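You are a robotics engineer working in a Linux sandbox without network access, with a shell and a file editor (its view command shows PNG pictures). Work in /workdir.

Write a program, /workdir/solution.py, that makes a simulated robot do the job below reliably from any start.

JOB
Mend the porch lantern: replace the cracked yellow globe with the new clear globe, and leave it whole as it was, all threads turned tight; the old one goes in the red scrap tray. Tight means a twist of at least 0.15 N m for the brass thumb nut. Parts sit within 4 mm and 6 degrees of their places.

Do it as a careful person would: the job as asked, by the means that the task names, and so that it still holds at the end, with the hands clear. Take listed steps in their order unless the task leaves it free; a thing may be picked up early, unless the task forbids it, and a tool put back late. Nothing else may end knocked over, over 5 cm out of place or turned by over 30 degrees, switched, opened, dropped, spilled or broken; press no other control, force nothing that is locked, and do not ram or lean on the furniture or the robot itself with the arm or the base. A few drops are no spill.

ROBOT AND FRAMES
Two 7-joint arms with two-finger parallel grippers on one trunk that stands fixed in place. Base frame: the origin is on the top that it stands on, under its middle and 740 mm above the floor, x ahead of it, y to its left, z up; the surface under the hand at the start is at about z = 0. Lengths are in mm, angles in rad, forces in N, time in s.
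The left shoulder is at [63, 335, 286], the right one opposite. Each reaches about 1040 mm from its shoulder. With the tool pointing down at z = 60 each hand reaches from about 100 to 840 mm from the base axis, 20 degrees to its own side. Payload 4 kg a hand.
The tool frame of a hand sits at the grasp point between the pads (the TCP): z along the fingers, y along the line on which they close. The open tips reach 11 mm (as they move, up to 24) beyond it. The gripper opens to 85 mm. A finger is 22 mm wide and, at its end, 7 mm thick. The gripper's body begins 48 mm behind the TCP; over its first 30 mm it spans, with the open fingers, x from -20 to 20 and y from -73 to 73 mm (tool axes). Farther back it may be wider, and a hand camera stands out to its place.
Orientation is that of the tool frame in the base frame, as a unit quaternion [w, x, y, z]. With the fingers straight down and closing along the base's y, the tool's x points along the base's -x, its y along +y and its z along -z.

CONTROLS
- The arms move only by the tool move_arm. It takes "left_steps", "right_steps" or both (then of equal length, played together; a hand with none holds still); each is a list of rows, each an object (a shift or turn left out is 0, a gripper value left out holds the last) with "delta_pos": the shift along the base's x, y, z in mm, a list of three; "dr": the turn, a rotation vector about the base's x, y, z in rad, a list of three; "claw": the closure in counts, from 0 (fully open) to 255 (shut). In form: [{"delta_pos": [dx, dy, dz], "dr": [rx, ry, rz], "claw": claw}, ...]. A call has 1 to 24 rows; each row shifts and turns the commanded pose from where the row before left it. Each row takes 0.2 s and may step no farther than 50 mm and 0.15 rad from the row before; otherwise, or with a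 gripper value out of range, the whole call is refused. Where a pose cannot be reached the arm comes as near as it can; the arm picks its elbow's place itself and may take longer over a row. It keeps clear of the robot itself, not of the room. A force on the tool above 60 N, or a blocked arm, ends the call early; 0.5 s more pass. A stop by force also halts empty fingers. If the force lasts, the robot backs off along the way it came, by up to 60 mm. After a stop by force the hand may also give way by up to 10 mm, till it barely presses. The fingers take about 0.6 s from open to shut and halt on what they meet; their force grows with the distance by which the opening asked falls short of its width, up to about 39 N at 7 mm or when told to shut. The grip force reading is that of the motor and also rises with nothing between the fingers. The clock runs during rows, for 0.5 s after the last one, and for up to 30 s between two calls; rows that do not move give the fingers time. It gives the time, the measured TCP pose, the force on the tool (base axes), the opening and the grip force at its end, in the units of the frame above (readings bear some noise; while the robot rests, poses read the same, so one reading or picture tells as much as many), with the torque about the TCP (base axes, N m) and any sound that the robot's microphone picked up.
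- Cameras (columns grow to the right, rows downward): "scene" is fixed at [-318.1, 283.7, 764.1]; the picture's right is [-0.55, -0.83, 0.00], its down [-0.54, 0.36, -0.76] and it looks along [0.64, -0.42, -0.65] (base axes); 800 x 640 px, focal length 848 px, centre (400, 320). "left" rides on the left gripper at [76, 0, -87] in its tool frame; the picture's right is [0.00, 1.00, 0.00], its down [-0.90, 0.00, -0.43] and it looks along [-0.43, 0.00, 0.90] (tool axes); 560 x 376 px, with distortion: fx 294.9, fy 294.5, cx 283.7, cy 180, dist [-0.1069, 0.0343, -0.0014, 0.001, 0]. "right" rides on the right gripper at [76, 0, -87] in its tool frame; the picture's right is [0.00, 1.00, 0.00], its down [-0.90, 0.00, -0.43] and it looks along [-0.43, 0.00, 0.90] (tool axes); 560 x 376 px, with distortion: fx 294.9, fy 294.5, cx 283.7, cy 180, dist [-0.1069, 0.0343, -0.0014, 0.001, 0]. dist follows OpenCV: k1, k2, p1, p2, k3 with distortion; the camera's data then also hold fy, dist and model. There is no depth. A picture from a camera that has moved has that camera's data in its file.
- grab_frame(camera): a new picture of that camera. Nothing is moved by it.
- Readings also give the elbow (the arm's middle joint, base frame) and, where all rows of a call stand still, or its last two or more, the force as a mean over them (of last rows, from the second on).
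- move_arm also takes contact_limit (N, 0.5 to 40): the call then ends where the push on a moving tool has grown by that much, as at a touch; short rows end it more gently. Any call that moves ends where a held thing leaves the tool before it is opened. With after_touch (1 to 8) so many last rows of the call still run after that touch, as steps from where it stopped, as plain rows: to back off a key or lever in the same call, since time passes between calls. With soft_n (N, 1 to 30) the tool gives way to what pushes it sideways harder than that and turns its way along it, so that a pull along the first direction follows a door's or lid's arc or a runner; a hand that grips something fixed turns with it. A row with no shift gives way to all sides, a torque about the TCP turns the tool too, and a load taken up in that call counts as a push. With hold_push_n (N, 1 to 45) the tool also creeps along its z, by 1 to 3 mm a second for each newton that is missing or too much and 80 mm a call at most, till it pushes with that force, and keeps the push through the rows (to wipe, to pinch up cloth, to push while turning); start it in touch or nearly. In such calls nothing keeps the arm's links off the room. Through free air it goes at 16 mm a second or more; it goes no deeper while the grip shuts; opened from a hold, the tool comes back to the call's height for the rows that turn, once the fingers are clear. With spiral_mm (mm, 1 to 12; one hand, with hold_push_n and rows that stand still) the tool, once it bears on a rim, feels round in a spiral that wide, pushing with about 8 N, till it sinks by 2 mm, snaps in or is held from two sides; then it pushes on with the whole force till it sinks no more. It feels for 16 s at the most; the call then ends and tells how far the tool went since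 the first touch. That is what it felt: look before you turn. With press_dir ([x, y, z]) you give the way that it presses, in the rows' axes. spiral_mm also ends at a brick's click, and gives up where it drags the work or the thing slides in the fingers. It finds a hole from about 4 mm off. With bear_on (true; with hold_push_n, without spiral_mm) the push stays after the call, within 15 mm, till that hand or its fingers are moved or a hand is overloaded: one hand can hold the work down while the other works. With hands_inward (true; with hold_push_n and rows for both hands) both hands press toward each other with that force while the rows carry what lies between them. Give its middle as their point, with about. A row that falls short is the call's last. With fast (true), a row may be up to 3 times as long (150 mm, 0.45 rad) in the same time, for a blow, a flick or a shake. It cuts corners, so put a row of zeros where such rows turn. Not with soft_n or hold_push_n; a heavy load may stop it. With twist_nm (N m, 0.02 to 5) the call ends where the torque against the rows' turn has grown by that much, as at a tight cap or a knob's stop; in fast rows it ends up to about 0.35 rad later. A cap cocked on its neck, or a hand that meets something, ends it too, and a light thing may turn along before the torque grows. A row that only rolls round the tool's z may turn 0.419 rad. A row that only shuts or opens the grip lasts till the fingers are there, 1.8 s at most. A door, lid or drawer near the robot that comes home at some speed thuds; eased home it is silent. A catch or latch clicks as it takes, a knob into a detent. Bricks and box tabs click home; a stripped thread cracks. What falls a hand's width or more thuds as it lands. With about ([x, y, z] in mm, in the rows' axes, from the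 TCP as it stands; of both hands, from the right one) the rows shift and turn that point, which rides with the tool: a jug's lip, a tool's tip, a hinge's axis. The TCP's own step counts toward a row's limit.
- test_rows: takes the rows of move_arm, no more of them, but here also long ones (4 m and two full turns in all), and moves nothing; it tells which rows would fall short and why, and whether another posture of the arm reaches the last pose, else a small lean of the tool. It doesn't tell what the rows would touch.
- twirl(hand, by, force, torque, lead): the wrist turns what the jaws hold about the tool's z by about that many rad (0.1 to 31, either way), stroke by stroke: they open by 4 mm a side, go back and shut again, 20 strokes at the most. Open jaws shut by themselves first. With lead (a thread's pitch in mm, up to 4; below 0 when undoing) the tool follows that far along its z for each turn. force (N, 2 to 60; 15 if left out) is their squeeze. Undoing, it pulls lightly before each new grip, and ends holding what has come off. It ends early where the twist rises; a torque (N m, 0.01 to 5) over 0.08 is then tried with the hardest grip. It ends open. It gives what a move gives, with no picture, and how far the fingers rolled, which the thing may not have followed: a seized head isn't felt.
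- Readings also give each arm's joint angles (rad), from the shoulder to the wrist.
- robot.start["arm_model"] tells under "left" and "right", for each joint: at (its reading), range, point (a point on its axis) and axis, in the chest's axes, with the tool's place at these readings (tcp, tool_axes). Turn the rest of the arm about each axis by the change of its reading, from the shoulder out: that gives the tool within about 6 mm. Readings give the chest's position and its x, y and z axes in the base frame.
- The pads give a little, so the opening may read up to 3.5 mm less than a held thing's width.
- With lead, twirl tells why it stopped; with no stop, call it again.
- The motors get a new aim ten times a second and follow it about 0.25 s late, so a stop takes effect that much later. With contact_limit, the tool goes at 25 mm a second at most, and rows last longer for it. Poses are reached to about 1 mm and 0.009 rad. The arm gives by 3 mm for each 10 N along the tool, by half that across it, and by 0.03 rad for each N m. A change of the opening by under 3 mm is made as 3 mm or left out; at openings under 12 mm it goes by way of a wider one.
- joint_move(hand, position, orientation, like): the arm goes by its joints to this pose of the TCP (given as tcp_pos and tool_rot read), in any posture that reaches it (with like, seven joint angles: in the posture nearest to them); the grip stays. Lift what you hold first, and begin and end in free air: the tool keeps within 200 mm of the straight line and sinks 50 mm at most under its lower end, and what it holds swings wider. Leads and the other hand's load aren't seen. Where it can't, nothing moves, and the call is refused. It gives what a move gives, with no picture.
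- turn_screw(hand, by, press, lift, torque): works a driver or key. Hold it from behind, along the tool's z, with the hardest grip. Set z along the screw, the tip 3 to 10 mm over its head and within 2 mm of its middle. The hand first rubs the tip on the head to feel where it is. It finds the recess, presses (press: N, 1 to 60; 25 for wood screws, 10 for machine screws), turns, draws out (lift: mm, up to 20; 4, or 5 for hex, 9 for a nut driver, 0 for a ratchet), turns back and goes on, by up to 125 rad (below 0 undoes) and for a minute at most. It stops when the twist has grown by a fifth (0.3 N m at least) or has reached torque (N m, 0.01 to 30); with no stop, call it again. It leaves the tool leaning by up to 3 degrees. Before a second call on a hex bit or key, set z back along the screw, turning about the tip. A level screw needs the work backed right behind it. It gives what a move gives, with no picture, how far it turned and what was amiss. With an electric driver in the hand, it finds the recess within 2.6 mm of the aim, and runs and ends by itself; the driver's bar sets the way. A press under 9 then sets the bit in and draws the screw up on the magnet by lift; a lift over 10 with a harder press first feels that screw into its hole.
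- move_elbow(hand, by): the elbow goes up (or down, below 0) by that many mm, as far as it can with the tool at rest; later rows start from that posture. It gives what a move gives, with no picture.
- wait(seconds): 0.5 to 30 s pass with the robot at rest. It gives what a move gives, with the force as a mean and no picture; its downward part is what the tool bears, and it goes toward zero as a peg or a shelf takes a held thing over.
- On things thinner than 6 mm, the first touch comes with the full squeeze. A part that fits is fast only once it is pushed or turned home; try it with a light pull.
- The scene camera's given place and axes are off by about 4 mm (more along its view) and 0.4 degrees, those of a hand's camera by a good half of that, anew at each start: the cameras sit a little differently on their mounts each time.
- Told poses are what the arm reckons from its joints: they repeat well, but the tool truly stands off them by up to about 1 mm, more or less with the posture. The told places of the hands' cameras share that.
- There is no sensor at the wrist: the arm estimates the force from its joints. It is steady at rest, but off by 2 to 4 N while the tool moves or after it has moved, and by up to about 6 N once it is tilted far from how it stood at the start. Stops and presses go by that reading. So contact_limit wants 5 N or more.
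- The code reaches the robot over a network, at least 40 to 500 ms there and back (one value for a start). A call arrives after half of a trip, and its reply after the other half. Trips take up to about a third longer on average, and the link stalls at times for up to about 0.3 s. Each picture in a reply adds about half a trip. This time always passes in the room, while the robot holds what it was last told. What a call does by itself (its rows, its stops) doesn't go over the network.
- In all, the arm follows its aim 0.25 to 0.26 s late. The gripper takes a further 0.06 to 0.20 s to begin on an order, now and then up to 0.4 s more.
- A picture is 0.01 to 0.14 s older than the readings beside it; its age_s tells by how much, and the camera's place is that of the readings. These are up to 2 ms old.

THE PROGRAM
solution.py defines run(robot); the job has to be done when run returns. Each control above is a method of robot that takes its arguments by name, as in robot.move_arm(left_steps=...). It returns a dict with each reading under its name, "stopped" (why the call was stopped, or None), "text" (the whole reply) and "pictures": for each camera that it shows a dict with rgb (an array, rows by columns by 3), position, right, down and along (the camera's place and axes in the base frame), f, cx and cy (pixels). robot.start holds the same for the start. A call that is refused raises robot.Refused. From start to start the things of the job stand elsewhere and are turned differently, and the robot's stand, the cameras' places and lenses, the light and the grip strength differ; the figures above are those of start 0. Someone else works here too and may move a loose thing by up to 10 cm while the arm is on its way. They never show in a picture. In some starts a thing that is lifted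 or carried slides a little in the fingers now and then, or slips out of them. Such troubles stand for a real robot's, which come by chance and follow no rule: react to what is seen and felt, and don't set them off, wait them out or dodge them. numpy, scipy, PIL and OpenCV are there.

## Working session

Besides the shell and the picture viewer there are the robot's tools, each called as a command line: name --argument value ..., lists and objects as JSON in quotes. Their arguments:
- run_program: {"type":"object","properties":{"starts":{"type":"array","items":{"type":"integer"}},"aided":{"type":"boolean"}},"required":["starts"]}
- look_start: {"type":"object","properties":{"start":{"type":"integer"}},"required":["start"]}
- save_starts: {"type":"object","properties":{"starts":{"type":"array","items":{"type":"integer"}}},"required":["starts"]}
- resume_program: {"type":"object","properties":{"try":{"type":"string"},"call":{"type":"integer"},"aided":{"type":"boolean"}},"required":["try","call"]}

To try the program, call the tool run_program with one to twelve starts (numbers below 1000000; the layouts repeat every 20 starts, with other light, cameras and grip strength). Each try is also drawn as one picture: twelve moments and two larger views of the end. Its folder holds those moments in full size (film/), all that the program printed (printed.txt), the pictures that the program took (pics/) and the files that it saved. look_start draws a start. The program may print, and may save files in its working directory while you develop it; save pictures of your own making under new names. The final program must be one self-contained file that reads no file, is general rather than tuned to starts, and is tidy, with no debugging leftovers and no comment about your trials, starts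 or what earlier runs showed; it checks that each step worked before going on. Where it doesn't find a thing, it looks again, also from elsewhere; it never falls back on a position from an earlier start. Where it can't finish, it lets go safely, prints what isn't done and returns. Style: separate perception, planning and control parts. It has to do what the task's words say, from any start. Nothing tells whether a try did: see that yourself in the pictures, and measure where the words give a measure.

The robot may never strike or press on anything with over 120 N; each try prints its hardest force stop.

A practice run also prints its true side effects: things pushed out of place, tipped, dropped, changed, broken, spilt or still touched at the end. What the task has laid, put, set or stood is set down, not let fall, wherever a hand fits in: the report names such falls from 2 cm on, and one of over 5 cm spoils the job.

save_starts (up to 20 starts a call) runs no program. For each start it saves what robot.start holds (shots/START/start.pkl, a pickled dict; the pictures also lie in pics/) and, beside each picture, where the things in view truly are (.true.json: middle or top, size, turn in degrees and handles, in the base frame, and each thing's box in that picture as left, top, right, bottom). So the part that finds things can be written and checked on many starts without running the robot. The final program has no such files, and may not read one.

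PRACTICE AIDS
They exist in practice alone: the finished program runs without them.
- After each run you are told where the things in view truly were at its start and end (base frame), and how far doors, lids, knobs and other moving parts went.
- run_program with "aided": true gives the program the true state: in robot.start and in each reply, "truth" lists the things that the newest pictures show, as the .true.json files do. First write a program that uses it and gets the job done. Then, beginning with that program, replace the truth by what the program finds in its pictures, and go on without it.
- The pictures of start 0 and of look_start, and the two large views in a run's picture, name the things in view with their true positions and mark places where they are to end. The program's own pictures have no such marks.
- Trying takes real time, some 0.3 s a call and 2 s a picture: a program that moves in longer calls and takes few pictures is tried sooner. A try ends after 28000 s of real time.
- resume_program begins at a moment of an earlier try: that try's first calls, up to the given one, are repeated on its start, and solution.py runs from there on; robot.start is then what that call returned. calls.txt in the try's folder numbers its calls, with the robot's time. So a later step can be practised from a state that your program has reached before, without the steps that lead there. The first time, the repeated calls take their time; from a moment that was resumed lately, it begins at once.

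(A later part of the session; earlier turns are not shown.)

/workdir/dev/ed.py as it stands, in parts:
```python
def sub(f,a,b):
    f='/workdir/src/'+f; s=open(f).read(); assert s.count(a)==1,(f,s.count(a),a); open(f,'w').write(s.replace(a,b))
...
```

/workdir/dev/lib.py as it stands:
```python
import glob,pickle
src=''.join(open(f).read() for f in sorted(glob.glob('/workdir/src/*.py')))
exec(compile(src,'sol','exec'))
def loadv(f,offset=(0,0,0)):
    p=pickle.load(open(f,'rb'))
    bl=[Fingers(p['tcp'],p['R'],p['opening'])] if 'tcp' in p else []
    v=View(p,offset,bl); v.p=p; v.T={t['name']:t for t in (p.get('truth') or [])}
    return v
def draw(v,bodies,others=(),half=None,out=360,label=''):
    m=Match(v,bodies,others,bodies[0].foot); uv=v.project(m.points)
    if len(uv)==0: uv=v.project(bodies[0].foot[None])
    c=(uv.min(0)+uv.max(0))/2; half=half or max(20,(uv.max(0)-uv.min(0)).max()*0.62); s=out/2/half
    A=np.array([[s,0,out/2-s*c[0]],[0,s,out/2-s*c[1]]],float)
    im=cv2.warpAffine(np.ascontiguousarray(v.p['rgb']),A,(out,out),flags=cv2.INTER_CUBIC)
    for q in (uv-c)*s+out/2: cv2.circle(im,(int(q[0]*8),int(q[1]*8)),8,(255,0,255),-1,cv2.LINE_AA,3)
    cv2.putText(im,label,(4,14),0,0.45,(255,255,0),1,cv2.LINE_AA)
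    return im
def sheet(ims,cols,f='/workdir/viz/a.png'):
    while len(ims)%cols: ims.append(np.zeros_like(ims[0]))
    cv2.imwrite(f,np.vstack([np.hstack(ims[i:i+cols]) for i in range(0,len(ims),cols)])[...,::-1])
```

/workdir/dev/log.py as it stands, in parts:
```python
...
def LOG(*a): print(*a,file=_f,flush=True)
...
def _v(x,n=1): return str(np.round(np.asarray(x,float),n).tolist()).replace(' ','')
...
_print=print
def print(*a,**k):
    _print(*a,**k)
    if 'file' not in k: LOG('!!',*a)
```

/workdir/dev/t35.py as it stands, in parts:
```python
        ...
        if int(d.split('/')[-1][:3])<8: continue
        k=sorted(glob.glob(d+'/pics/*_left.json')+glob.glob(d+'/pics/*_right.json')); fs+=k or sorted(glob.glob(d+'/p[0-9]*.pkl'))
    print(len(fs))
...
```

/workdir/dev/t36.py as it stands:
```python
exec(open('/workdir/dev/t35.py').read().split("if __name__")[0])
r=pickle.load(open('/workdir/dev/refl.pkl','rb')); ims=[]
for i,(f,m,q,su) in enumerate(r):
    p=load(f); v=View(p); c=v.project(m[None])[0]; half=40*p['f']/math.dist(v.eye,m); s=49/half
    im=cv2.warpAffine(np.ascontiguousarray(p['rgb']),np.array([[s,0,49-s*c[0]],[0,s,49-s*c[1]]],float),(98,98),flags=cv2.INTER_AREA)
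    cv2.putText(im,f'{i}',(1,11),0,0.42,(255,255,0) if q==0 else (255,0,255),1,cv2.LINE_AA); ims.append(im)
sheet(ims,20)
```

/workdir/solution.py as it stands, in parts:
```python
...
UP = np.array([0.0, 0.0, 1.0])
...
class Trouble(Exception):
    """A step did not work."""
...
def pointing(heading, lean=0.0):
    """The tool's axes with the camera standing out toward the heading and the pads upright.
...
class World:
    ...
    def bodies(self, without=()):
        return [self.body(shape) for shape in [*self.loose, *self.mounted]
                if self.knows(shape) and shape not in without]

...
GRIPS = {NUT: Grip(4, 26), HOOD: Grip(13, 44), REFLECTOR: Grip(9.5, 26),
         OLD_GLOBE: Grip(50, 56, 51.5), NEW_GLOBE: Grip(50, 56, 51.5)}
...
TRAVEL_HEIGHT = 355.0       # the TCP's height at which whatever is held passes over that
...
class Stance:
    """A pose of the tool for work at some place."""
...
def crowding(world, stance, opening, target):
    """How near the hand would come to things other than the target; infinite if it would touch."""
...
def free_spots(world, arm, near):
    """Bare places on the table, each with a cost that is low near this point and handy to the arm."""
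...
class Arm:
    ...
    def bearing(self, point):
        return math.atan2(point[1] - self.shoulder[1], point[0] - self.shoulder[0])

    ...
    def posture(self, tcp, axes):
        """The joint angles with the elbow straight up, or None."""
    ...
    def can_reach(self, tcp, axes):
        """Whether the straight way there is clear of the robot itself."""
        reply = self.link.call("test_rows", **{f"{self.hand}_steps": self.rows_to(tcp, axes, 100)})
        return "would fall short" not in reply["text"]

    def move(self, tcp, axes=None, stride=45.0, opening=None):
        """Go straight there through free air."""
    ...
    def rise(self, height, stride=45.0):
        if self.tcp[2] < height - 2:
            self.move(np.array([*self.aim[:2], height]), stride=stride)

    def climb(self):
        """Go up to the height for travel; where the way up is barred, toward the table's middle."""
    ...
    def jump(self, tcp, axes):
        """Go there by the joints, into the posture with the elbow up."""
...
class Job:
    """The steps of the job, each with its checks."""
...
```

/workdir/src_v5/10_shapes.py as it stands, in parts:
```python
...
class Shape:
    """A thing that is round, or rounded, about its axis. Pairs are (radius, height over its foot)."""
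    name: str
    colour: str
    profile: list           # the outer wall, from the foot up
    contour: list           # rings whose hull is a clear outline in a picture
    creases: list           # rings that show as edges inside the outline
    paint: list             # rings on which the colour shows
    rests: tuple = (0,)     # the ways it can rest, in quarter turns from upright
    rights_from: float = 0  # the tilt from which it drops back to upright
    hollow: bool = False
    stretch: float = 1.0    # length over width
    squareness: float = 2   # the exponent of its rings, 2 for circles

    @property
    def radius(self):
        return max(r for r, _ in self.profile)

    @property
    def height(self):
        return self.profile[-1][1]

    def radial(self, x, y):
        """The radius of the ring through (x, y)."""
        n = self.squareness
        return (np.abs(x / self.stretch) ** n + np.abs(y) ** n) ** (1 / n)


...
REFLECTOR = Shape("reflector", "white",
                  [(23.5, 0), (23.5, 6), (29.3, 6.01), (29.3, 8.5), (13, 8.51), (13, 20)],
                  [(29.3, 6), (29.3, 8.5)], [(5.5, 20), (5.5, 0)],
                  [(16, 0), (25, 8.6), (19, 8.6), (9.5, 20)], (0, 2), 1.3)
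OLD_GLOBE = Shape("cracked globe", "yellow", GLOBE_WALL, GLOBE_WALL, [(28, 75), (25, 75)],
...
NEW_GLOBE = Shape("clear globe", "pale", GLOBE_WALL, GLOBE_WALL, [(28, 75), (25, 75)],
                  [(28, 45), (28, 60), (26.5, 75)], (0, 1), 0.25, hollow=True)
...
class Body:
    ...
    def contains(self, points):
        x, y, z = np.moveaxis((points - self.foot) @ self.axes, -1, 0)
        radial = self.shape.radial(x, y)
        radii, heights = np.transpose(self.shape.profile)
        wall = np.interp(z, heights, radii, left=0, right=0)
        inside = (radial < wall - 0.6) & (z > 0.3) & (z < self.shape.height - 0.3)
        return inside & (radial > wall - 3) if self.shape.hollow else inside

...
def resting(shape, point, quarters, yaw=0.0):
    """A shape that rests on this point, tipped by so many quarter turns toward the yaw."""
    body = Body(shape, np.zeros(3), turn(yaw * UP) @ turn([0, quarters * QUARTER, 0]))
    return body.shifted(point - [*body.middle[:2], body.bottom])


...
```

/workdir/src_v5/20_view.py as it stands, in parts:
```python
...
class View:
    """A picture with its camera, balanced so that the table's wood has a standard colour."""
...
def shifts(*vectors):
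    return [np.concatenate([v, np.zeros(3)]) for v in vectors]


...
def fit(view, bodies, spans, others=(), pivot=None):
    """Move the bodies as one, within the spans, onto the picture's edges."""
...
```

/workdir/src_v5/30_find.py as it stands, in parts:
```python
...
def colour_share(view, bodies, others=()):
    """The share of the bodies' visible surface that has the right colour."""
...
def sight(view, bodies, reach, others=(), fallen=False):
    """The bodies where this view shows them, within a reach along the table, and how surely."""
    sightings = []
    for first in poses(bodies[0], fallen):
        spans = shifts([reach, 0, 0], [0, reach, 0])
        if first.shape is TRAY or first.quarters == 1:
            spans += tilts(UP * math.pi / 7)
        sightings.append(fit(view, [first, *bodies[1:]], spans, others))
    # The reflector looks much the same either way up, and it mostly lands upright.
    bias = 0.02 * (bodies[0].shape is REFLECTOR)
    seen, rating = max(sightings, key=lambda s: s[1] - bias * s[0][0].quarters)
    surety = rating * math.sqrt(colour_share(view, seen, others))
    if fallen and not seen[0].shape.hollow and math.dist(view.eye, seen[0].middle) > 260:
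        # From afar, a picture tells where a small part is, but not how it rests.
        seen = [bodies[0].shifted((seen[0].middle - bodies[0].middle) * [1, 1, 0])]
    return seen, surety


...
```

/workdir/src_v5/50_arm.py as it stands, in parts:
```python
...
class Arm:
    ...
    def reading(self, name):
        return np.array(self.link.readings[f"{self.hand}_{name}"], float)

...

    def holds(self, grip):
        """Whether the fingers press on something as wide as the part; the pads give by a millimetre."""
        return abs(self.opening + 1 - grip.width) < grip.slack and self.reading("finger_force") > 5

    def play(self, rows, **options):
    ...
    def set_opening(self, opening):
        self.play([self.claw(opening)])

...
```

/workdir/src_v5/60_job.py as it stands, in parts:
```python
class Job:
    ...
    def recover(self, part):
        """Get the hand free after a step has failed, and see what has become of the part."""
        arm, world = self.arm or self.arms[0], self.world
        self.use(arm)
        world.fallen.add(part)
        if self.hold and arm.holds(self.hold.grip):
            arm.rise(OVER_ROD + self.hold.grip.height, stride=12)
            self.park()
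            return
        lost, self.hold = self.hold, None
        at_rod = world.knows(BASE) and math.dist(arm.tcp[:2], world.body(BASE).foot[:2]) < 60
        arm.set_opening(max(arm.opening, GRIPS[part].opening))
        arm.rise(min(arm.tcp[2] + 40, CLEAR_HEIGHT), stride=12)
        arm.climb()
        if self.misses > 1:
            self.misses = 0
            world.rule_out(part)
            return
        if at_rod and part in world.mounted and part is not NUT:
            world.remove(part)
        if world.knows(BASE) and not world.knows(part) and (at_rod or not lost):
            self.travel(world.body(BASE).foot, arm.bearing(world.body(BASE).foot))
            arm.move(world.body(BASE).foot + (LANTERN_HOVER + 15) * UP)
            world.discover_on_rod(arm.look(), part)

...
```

View /workdir/viz/a.png

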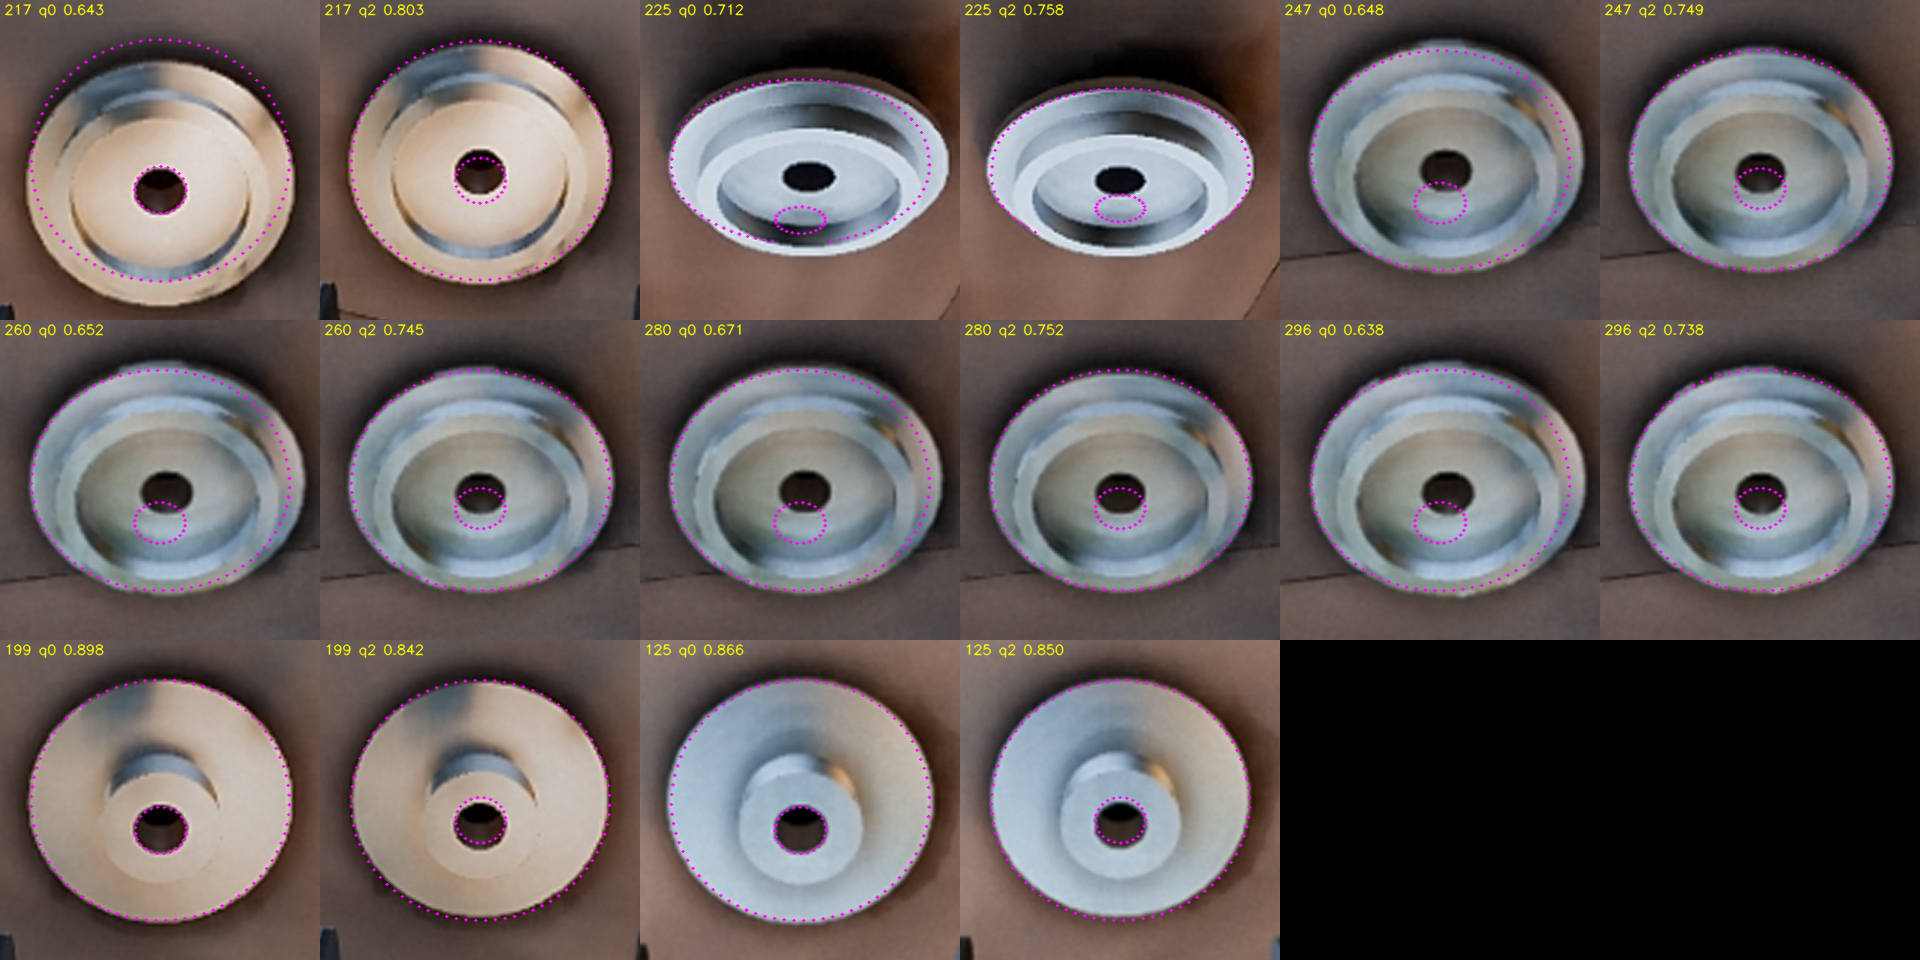

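```bash
cd /workdir && cat > dev/lib2.py <<'E'
exec(open('/workdir/dev/lib.py').read())
import json
from PIL import Image
def load(f):
    if f.endswith('pkl'): return pickle.load(open(f,'rb'))
    p=json.load(open(f)); p['rgb']=np.array(Image.open(f[:-4]+'png').convert('RGB')); return p
def lp(d,n): return load(glob.glob('/workdir/runs/%s/pics/%03d_*.json'%(d,n))[0])
E
sed -i "1s#.*#exec(open('/workdir/dev/lib2.py').read())#" dev/t36.py && python3 dev/t36.py
```

```text
(no output)
```

View /workdir/viz/a.png

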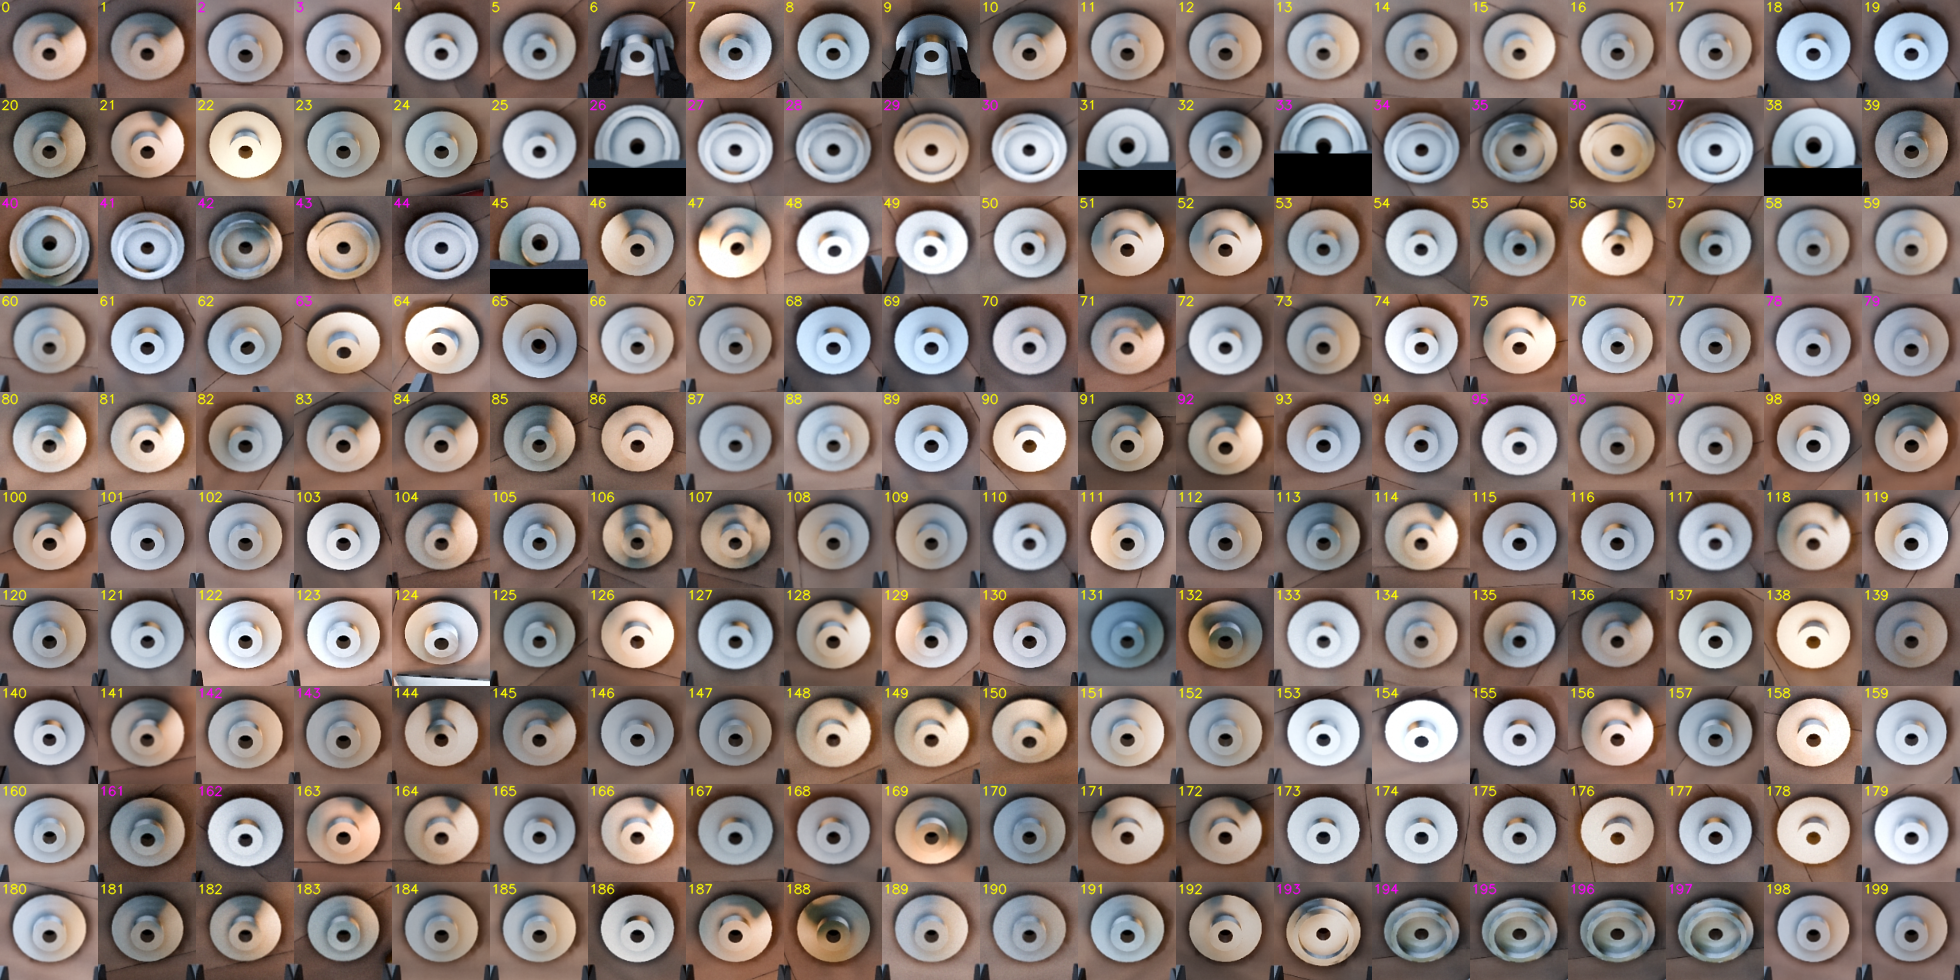

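```bash
cd /workdir && cat dev/ed.py && python3 - <<'E'
exec(open('/workdir/dev/ed.py').read())
import os
os.chdir('/workdir')
s=open('src/10_shapes.py').read()
s=s.replace("""    hollow: bool = False
""","""    hollow: bool = False
    recess: tuple = (0, 0)  # the radius and depth of a recess in its underside
""")
s=s.replace("""        inside = (radial < wall - 0.6) & (z > 0.3) & (z < self.shape.height - 0.3)
""","""        floor = self.shape.recess[1] * (radial < self.shape.recess[0])
        inside = (radial < wall - 0.6) & (z > floor + 0.3) & (z < self.shape.height - 0.3)
""")
open('src/10_shapes.py','w').write(s)
E
cat > dev/t37.py <<'E'
exec(open('/workdir/dev/lib2.py').read())
from multiprocessing import Pool
r=pickle.load(open('/workdir/dev/refl.pkl','rb')); DOWN=set([*range(26,31),*range(33,38),*range(40,45),*range(193,198)])
V={'old':([(5.5,20),(5.5,0)],(0,0)),'hole':([(5.5,20),(5.5,6.5)],(19.3,6.5)),'hole+rim':([(5.5,20),(5.5,6.5),(19.3,0)],(19.3,6.5)),'hole+2rims':([(5.5,20),(5.5,6.5),(19.3,0),(23.5,0)],(19.3,6.5))}
def one(a):
    i,dz=a; f,m,q,su=r[i]; v=View(load(f),(0,0,dz)); out={}
    for k,(c,rec) in V.items():
        REFLECTOR.creases,REFLECTOR.recess=c,rec
        out[k]=[fit(v,[resting(REFLECTOR,m*[1,1,0],q)],shifts([7,0,0],[0,7,0]))[1] for q in (0,2)]
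    return i,out
jobs=[(i,0) for i in range(len(r)) if i not in (6,9)]+[(i,dz) for i in DOWN for dz in (-3,3)]
with Pool(2) as P: res=P.map(one,jobs)
for k in V:
    up=np.array([o[k][1]-o[k][0] for i,o in res if i not in DOWN]); dn=np.array([o[k][1]-o[k][0] for i,o in res if i in DOWN])
    print(k,'upright: pct50 %.3f pct95 %.3f max %.3f'%(*np.percentile(up,[50,95]),up.max()),'| down: min %.3f pct10 %.3f pct50 %.3f'%(dn.min(),*np.percentile(dn,[10,50])), 'down rating',np.round(np.percentile([o[k][1] for i,o in res if i in DOWN],[0,50]),2))
E
OMP_NUM_THREADS=1 timeout 570 python3 dev/t37.py
```

```text
def sub(f,a,b):
    f='/workdir/src/'+f; s=open(f).read(); assert s.count(a)==1,(f,s.count(a),a); open(f,'w').write(s.replace(a,b))
def cut(f,a,b,new):
    f='/workdir/src/'+f; s=open(f).read(); i=s.index(a); j=s.index(b,i); open(f,'w').write(s[:i]+new+s[j:])
old upright: pct50 -0.040 pct95 0.058 max 0.100 | down: min 0.011 pct10 0.056 pct50 0.120 down rating [0.69 0.8 ]
hole upright: pct50 -0.131 pct95 -0.015 max 0.028 | down: min 0.116 pct10 0.152 pct50 0.191 down rating [0.79 0.86]
hole+rim upright: pct50 -0.268 pct95 -0.149 max -0.100 | down: min 0.031 pct10 0.082 pct50 0.137 down rating [0.69 0.81]
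hole+2rims upright: pct50 -0.355 pct95 -0.264 max -0.232 | down: min -0.027 pct10 0.016 pct50 0.086 down rating [0.61 0.76]
```

```bash
cd /workdir && python3 - <<'E'
exec(open('/workdir/dev/ed.py').read())
sub('10_shapes.py','''[(29.3, 6), (29.3, 8.5)], [(5.5, 20), (5.5, 0)],
                  [(16, 0), (25, 8.6), (19, 8.6), (9.5, 20)], (0, 2), 1.3)''','''[(29.3, 6), (29.3, 8.5)], [(5.5, 20), (5.5, 6.5), (19.3, 0)],
                  [(16, 0), (25, 8.6), (19, 8.6), (9.5, 20)], (0, 2), 1.3, recess=(19.3, 6.5))''')
sub('30_find.py','''    # The reflector looks much the same either way up, and it mostly lands upright.
    bias = 0.02 * (bodies[0].shape is REFLECTOR)
    seen, rating = max(sightings, key=lambda s: s[1] - bias * s[0][0].quarters)''','''    # The edges of the reflector's underside are fainter than those of its top.
    bias = 0.02 * (bodies[0].shape is REFLECTOR)
    seen, rating = max(sightings, key=lambda s: s[1] + bias * s[0][0].quarters)''')
sub('50_arm.py','''    def holds(self, grip):
        """Whether the fingers press on something as wide as the part; the pads give by a millimetre."""
        return abs(self.opening + 1 - grip.width) < grip.slack and self.reading("finger_force") > 5
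''','''    def holds(self, grip):
        """Whether the fingers press on something as wide as the part; the pads give by a millimetre."""
        return self.squeezes and abs(self.opening + 1 - grip.width) < grip.slack
''')
sub('50_arm.py','''    @property
    def heading(self):
        return math.atan2(self.aim_axes''','''    @property
    def squeezes(self):
        return bool(self.reading("finger_force") > 5)

    @property
    def heading(self):
        return math.atan2(self.aim_axes''')
sub('60_job.py','''arm.set_opening(max(arm.opening, GRIPS[part].opening))''','''arm.set_opening(max(arm.opening + 14 * arm.squeezes, GRIPS[part].opening))''')
E
grep -n "Shape(" -A3 src/10_shapes.py | grep -n "hollow\|recess\|rights" ; python3 dev/t33.py | grep -v "^    "; cat src/*.py > solution.py; python3 dev/chk.py | grep -v "unused local"; cat dev/x3.py; sed -n 1,60p dev/log.py
```

```text
5:42-             rights_from=1.1)
9:46-                  [(16, 0), (25, 8.6), (19, 8.6), (9.5, 20)], (0, 2), 1.3, recess=(19.3, 6.5))
11:48-                  [(28, 30), (28, 55), (24.9, 30), (24.9, 55)], (0, 1), 0.25, hollow=True)
13:50-                  [(28, 45), (28, 60), (26.5, 75)], (0, 1), 0.25, hollow=True)
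19:56-             hollow=True, stretch=1.25, squareness=12)
[142.15086136  -1.35088483] [-0.93395868 -2.47654638  2.3807703 ]
disc [ 161.4 -261.8   10. ] 0
241 True (array([ 164.2, -260.8,   10. ]), 0)
247 True (array([ 164.3, -260.7,   10. ]), 2)
256 True (array([ 164.2, -260. ,   10. ]), 2)
260 True (array([ 163.9, -259.6,   10. ]), 2)
disc [ 162.2 -260.5   10. ] 0
275 True (array([ 164.2, -260.1,   10. ]), 0)
280 True (array([ 164.7, -258.4,   10. ]), 2)
292 True (array([ 163.3, -258.6,   10. ]), 2)
296 True (array([ 163.1, -258.4,   10. ]), 2)
1696 lines
# the whole job with forced drops
_pick=Job.pick; _left={}
def pick(self,part):
    _pick(self,part); key=(part,part in self.fitted or NEW_GLOBE in self.fitted or part is NEW_GLOBE)
    if _left.get(key,0)>0:
        _left[key]-=1; A=self.arm; g=self.hold.grip; rng=_left['rng']
        h=rng.uniform(40,250) if part is not NEW_GLOBE else rng.uniform(30,160)
        A.rise(h+g.height); mode=rng.choice(['up','up','side'])
        d=15*UP if mode=='up' else unit(np.array([300,A.shoulder[1]*0.3,A.aim[2]])+rng.normal(size=3)*[40,40,0]-A.aim)*14
        rows=[{'delta_pos':d.tolist()} for _ in range(4)]; rows[1].update(A.claw(g.width+6))
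        LOG('DROP',part.name,'from',_v(A.tcp),mode); A.play(rows); raise Trouble('forced drop')
Job.pick=pick
_run=run
def run(robot):
    rng=np.random.default_rng(int(abs(robot.start['left_tcp_pos'][0])*10)); _left['rng']=rng
    keys=[(NUT,False),(HOOD,False),(REFLECTOR,False),(OLD_GLOBE,False),(NEW_GLOBE,True),(REFLECTOR,True),(HOOD,True),(NUT,True)]
    for k,p in zip(keys,(0.5,0.4,0.4,0.5,0.7,0.25,0.25,0.8)): _left[k]=int(rng.random()<p)
    try: _run(robot)
    except Exception: LOG(_tb.format_exc()); _print(_tb.format_exc()[-600:])
import pickle as _pk, time as _tm, traceback as _tb
_t0=_tm.time(); TR={}; _n=[0,0]; _f=open('log.txt','w')
def LOG(*a): print(*a,file=_f,flush=True)
_SH={'lantern base':'base','lantern reflector':'refl','brass thumb nut':'nut','lantern hood':'hood','clear globe':'new','cracked yellow globe':'old','red scrap tray':'tray'}
_last={}
def tr():
    out=[]
    for n,t in TR.items():
        if 'centre' in t and 'leaflet' not in n:
            s='%s%s/%d/%d'%(_SH.get(n,n),str([int(v) for v in t['centre']]).replace(' ',''),t['yaw'],t['tilt'])
            if _last.get(n)!=s: out.append(s); _last[n]=s
    return ' '.join(out)
def _v(x,n=1): return str(np.round(np.asarray(x,float),n).tolist()).replace(' ','')
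_call=Link.call
def _logged(self,control,**a):
    _n[1]+=1
    try: r=_call(self,control,**a)
    except Trouble as e: LOG('#%d'%_n[1],e,{k:_v(v,2) for k,v in a.items() if k in('position','like')}); raise
    for t in r.get('truth') or []: TR[t['name']]=t
    if control=='grab_frame':
        c=a['camera']; p=dict(r['pictures'][c]); p['truth']=r.get('truth'); s=self.readings
        if c!='scene':
            p.update(tcp=np.array(s[c+'_tcp_pos']),R=Rotation.from_quat(np.roll(s[c+'_tool_rot'],-1)).as_matrix(),opening=s[c+'_opening'])
            p['offset']=[x.camera_offset for x in _J[0].arms if x.hand==c][0]
        _pk.dump(p,open('p%03d.pkl'%_n[1],'wb')); LOG('#%d P%s'%(_n[1],c[0]),tr())
    elif control=='test_rows':
        if 'would fall short' in r['text']: LOG('#%d test'%_n[1],r['text'][:200])
    else:
        h=a.get('hand') or ('left' if 'left_steps' in a else 'right')
        R=Rotation.from_quat(np.roll(r[h+'_tool_rot'],-1)).as_matrix()
        ex=[l[:230] for l in r['text'].split('\n') if l and not l.startswith(('time_s','left_','right_','chest')) and 'joints allow' not in l]
        ex=[l.replace('the force on the tool changed by as much as was asked','TOUCH').replace('the torque grew by the amount asked','TWIST').split('; the commanded')[0].replace('stopped in row ','r').replace(' (left hand):','').replace(' (right hand):','') for l in ex]
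        o=' '.join('%s=%s'%(k[:2],v) for k,v in a.items() if k not in('left_steps','right_steps','hand','position','orientation','like','press_dir'))
        t=math.degrees(math.hypot(*R[:2,2]))
        LOG('#%d %.0fs %s%s'%(_n[1],r['time_s'],h[0],control[0]),_v(r[h+'_tcp_pos']),'h%.2f'%math.atan2(R[1,0],R[0,0])+(' t%.0f'%t if t>1 else ''),'F'+_v(r[h+'_force'],0).replace('.0',''),'T%.2f'%r[h+'_torque'][2],'o%.1f/%d'%(r[h+'_opening'],round(r[h+'_finger_force'])),'q%.1f,%.1f e%d'%(r[h+'_joint angles'][2],r[h+'_joint angles'][6],r[h+'_elbow'][2]),o,'; '.join(ex))
    return r
Link.call=_logged
_J=[]
def _wrap(cls,name,show):
    f=getattr(cls,name)
    def g(self,*a,**k):
        r=f(self,*a,**k); show(self,r,*a); return r
    setattr(cls,name,g)
_wrap(Job,'__init__',lambda s,r,*a:_J.append(s))
_wrap(Job,'calibrate',lambda s,r:LOG('  CAL',_v(s.world.body(BASE).foot),_v(s.arm.camera_offset)))
_wrap(Job,'bring',lambda s,r,p,g:LOG('== DONE',p.name,g and g.name,'real %d'%(_tm.time()-_t0)))
_wrap(Hold,'__init__',lambda s,r,*a:LOG('  HOLD',_v(s.part.foot),'lean %.2f'%s.lean))
_wrap(Hold,'follow',lambda s,r,*a:LOG('  FOLLOW',r,_v(s.part.foot),'tilt %.0f'%math.degrees(math.asin(s.part.axis[0])),_fits[-2:]))
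_fits=[]
_fit=fit
def fit(*a,**k):
    r=_fit(*a,**k); _fits.append(round(r[1],2)); return r
_sight=sight; _depth=[0]
def sight(view,bodies,reach,others=(),fallen=False):
    r=_sight(view,bodies,reach,others,fallen); b=r[0][0]
    if not _depth[0]: LOG('  see',b.shape.name,_v(b.middle if b.quarters else b.foot),'%.2f'%r[1],'Q%d y%.2f'%(b.quarters,math.atan2(b.axis[1],b.axis[0])) if b.quarters else '')
    return r
_search=search
def search(views,bodies,reach,others=(),fallen=False):
    _depth[0]+=1; r=_search(views,bodies,reach,others,fallen); _depth[0]-=1
```

```bash
cd /workdir && cat > dev/t38.py <<'E'
exec(open('/workdir/dev/lib2.py').read())
import os,re
from multiprocessing import Pool
r=pickle.load(open('/workdir/dev/refl.pkl','rb')); DOWN=set([*range(26,31),*range(33,38),*range(40,45),*range(193,198)])
P0=list(REFLECTOR.paint)
V={'old':([(5.5,20),(5.5,0)],(0,0),-0.02,P0),'new':(list(REFLECTOR.creases),(19.3,6.5),0.02,P0),'new+paint':(list(REFLECTOR.creases),(19.3,6.5),0.02,[(14,6.5),(21.5,0)]+P0[1:])}
def one(i):
    f,m,q,su=r[i]; d=os.path.dirname(f); fs=sorted(glob.glob(d+'/*.json') if f.endswith('json') else glob.glob(d+'/p[0-9]*.pkl')); k=fs.index(f)
    p=load(fs[k-1])
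    if p['position'][2]<330 or 'dist' not in p: return None
    v=View(p); out={}
    for key,(c,rec,b,paint) in V.items():
        REFLECTOR.creases,REFLECTOR.recess,REFLECTOR.paint=c,rec,paint
        S=[fit(v,[resting(REFLECTOR,m*[1,1,0],q)],shifts([22,0,0],[0,22,0])) for q in (0,2)]
        s,ra=max(S,key=lambda s:s[1]+b*s[0][0].quarters); out[key]=(ra*math.sqrt(colour_share(v,s)),s[0].quarters)
    return i,out
with Pool(2) as P: res=[x for x in P.map(one,range(len(r))) if x and max(o[0] for o in x[1].values())>0.3]
for k in V:
    for nm,sel in (('up',lambda i:i not in DOWN),('down',lambda i:i in DOWN)):
        a=np.array([o[k] for i,o in res if sel(i)]); print(k,nm,len(a),'surety',np.round(np.percentile(a[:,0],[0,5,25,50]),2),'as down',int((a[:,1]==2).sum()))
E
OMP_NUM_THREADS=1 timeout 570 python3 dev/t38.py
```

```text
old up 99 surety [0.01 0.77 0.86 0.88] as down 1
old down 17 surety [0.68 0.71 0.81 0.84] as down 0
new up 99 surety [0.   0.77 0.86 0.88] as down 2
new down 17 surety [0.45 0.49 0.81 0.84] as down 3
new+paint up 99 surety [0.   0.77 0.86 0.88] as down 2
new+paint down 17 surety [0.68 0.73 0.81 0.84] as down 3
```

```bash
cd /workdir && python3 - <<'E'
exec(open('/workdir/dev/ed.py').read())
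sub('10_shapes.py','''                  [(16, 0), (25, 8.6), (19, 8.6), (9.5, 20)], (0, 2), 1.3, recess=(19.3, 6.5))''','''                  [(14, 6.5), (21.5, 0), (25, 8.6), (19, 8.6), (9.5, 20)], (0, 2), 1.3,
                  recess=(19.3, 6.5))''')
import json
print(json.load(open('/workdir/runs/023_start134/pics/000_left.json'))['position'])
E
cat > dev/x7.py <<'E'
# the whole job with forced tumbling drops of the reflector
_pick=Job.pick; _left={'n':0}
def pick(self,part):
    _pick(self,part)
    if part is REFLECTOR and NEW_GLOBE in self.fitted and _left['n']>0 and abs(self.hold.lean)<0.2:
        _left['n']-=1; A=self.arm; A.climb()
        spot=next(free_spots(self.world,A,A.shoulder+[340,0,0]))[0]
        for roll in (1.57,-1.57,0.8,-0.8,0):
            ax=pointing(A.bearing(spot)+roll,1.65)
            if A.posture(spot+TRAVEL_HEIGHT*UP,ax) and A.posture(spot+130*UP,ax) and crowding(self.world,Stance(spot+130*UP,A.bearing(spot)+roll,1.65),46,part)<20:
                A.jump(spot+TRAVEL_HEIGHT*UP,ax)
                if A.can_reach(spot+130*UP,ax): A.move(spot+130*UP); break
        LOG('DROP',_v(A.tcp)); A.set_opening(50); A.rise(TRAVEL_HEIGHT); A.jump(spot+TRAVEL_HEIGHT*UP,pointing(A.bearing(spot))); raise Trouble('forced drop')
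Job.pick=pick
_run=run
def run(robot):
    _left['n']=0 if math.dist(robot.start['pictures']['left']['position'],_P134)<3 else 2
    try: _run(robot)
    except Exception: LOG(_tb.format_exc()); _print(_tb.format_exc()[-600:])
E
python3 -c "
import json; print('_P134=',json.load(open('/workdir/runs/023_start134/pics/000_left.json'))['position'])" >> dev/x7.py; tail -n 12 dev/log.py; cat src/*.py dev/log.py dev/x7.py > solution.py
```

```text
[244.2, 197.4, 498.6]
    if not _depth[0]: LOG('  see',b.shape.name,_v(b.middle if b.quarters else b.foot),'%.2f'%r[1],'Q%d y%.2f'%(b.quarters,math.atan2(b.axis[1],b.axis[0])) if b.quarters else '')
    return r
_search=search
def search(views,bodies,reach,others=(),fallen=False):
    _depth[0]+=1; r=_search(views,bodies,reach,others,fallen); _depth[0]-=1
    LOG('  search',bodies[0].shape.name,[(_v(b[0].middle[:2],0),b[0].quarters,round(s,2)) for b,s in r[:3]]); return r
_wrap(World,"discover_on_rod",lambda s,r,v,p:LOG("  ONROD",p.name,p in s.mounted,round(s.rise,1),_fits[-1]))
_wrap(Job,'go_over',lambda s,r,st:LOG('  STANCE',_v(r.tcp),'h%.2f l%.2f c%.1f'%(r.heading,r.lean,r.cost)))
_print=print
def print(*a,**k):
    _print(*a,**k)
    if 'file' not in k: LOG('!!',*a)
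```

run_program --starts '[134,125,112,118]' --aided false

```text
start 134: the program ran to its end; ended at 613 s after 273 calls; force stops 0; side effects: none; picture: runs/024_start134/film.png
truly, at the start (base frame, mm): lantern base middle [143.0, -5.0, 91.0], turned -87.0 degrees; clear globe middle [319.0, -53.0, 38.0], turned 82.0 degrees; lantern hood middle [142.0, -2.0, 161.0], turned -87.0 degrees; brass thumb nut middle [142.0, -2.0, 184.0], turned -87.0 degrees; cracked yellow globe middle [142.0, -2.0, 110.0], turned -87.0 degrees; scrap top [190.0, 205.0, 4.0], turned -90.0 degrees; lantern leaflet middle [484.0, 94.0, 133.0], turned -86.0 degrees; red scrap tray middle [190.0, 205.0, 15.0], turned -90.0 degrees
truly, at the end (base frame, mm): lantern base middle [143.0, -6.0, 91.0], turned -86.0 degrees; clear globe middle [142.0, -3.0, 110.0], turned 115.0 degrees; lantern hood middle [142.0, -3.0, 160.0], turned -72.0 degrees; brass thumb nut middle [142.0, -3.0, 184.0], turned -157.0 degrees; cracked yellow globe middle [189.0, 201.0, 42.0], turned 72.0 degrees; scrap top [190.0, 205.0, 4.0], turned -90.0 degrees
The lantern is mended.

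start 125: the program ran to its end; ended at 755 s after 310 calls; force stops 0; side effects: none; picture: runs/024_start125/film.png
truly, at the start (base frame, mm): lantern base middle [318.0, -113.0, 91.0], turned -79.0 degrees; clear globe middle [147.0, -64.0, 38.0], turned 69.0 degrees; lantern hood middle [317.0, -110.0, 161.0], turned -79.0 degrees; brass thumb nut middle [317.0, -110.0, 184.0], turned -79.0 degrees; cracked yellow globe middle [317.0, -110.0, 110.0], turned -79.0 degrees; scrap top [290.0, 155.0, 4.0], turned -90.0 degrees; lantern leaflet middle [574.0, -19.0, 133.0], turned -95.0 degrees
truly, at the end (base frame, mm): lantern base middle [320.0, -111.0, 91.0], turned -78.0 degrees; clear globe middle [320.0, -108.0, 110.0], turned 125.0 degrees; lantern reflector middle [319.0, -108.0, 151.0], turned 22.0 degrees; lantern hood middle [319.0, -108.0, 160.0], turned -146.0 degrees; brass thumb nut middle [319.0, -108.0, 184.0], turned 159.0 degrees; cracked yellow globe middle [290.0, 156.0, 42.0], turned -83.0 degrees; scrap top [290.0, 155.0, 4.0], turned -90.0 degrees
Trying again: forced drop.
Trying again: the reflector has left the fingers.
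Trying again: forced drop.
The lantern is mended.

start 112: the program ran to its end; ended at 891 s after 418 calls; force stops 0; side effects: none; picture: runs/024_start112/film.png
truly, at the start (base frame, mm): lantern base middle [328.0, -169.0, 91.0], turned -85.0 degrees; clear globe middle [158.0, -1.0, 38.0], turned 47.0 degrees; lantern hood middle [328.0, -166.0, 161.0], turned -85.0 degrees; brass thumb nut middle [328.0, -166.0, 184.0], turned -85.0 degrees; cracked yellow globe middle [328.0, -166.0, 110.0], turned -85.0 degrees; scrap top [290.0, 105.0, 4.0], turned -90.0 degrees; lantern leaflet middle [595.0, -64.0, 133.0], turned -97.0 degrees; red scrap tray middle [290.0, 105.0, 15.0], turned -90.0 degrees
truly, at the end (base frame, mm): lantern base middle [328.0, -168.0, 91.0], turned -84.0 degrees; clear globe middle [327.0, -166.0, 110.0], turned 20.0 degrees; lantern reflector middle [328.0, -166.0, 151.0], turned -27.0 degrees; lantern hood middle [327.0, -166.0, 161.0], turned -57.0 degrees; brass thumb nut middle [328.0, -165.0, 184.0], turned -112.0 degrees; cracked yellow globe middle [290.0, 104.0, 42.0], turned -97.0 degrees; scrap top [291.0, 104.0, 4.0], turned -90.0 degrees
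Trying again: forced drop.
Trying again: forced drop.
Trying again: the fingers did not close on the brass thumb nut.
The lantern is mended.

start 118: the program ran to its end; ended at 712 s after 332 calls; force stops 0; side effects: none; picture: runs/024_start118/film.png
truly, at the start (base frame, mm): lantern base middle [277.0, -30.0, 91.0], turned -117.0 degrees; clear globe middle [320.0, -162.0, 38.0], turned 88.0 degrees; lantern hood middle [278.0, -28.0, 161.0], turned -117.0 degrees; brass thumb nut middle [278.0, -28.0, 184.0], turned -117.0 degrees; cracked yellow globe middle [278.0, -28.0, 110.0], turned -117.0 degrees; scrap top [240.0, 205.0, 4.0], turned -90.0 degrees; lantern leaflet middle [534.0, 81.0, 133.0], turned -77.0 degrees; red scrap tray middle [240.0, 205.0, 15.0], turned -90.0 degrees
truly, at the end (base frame, mm): lantern base middle [278.0, -31.0, 91.0], turned -117.0 degrees; clear globe middle [280.0, -28.0, 110.0], turned 94.0 degrees; lantern hood middle [280.0, -28.0, 160.0], turned -104.0 degrees; brass thumb nut middle [279.0, -29.0, 184.0], turned 167.0 degrees; cracked yellow globe middle [241.0, 202.0, 42.0], turned -99.0 degrees; scrap top [240.0, 205.0, 4.0], turned -90.0 degrees
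Trying again: the left hand was stopped (stopped in row 5 (left hand): the held thing left the tool; the commanded pose is now the measured one).
Trying again: forced drop.
Trying again: forced drop.
The lantern is mended.
```

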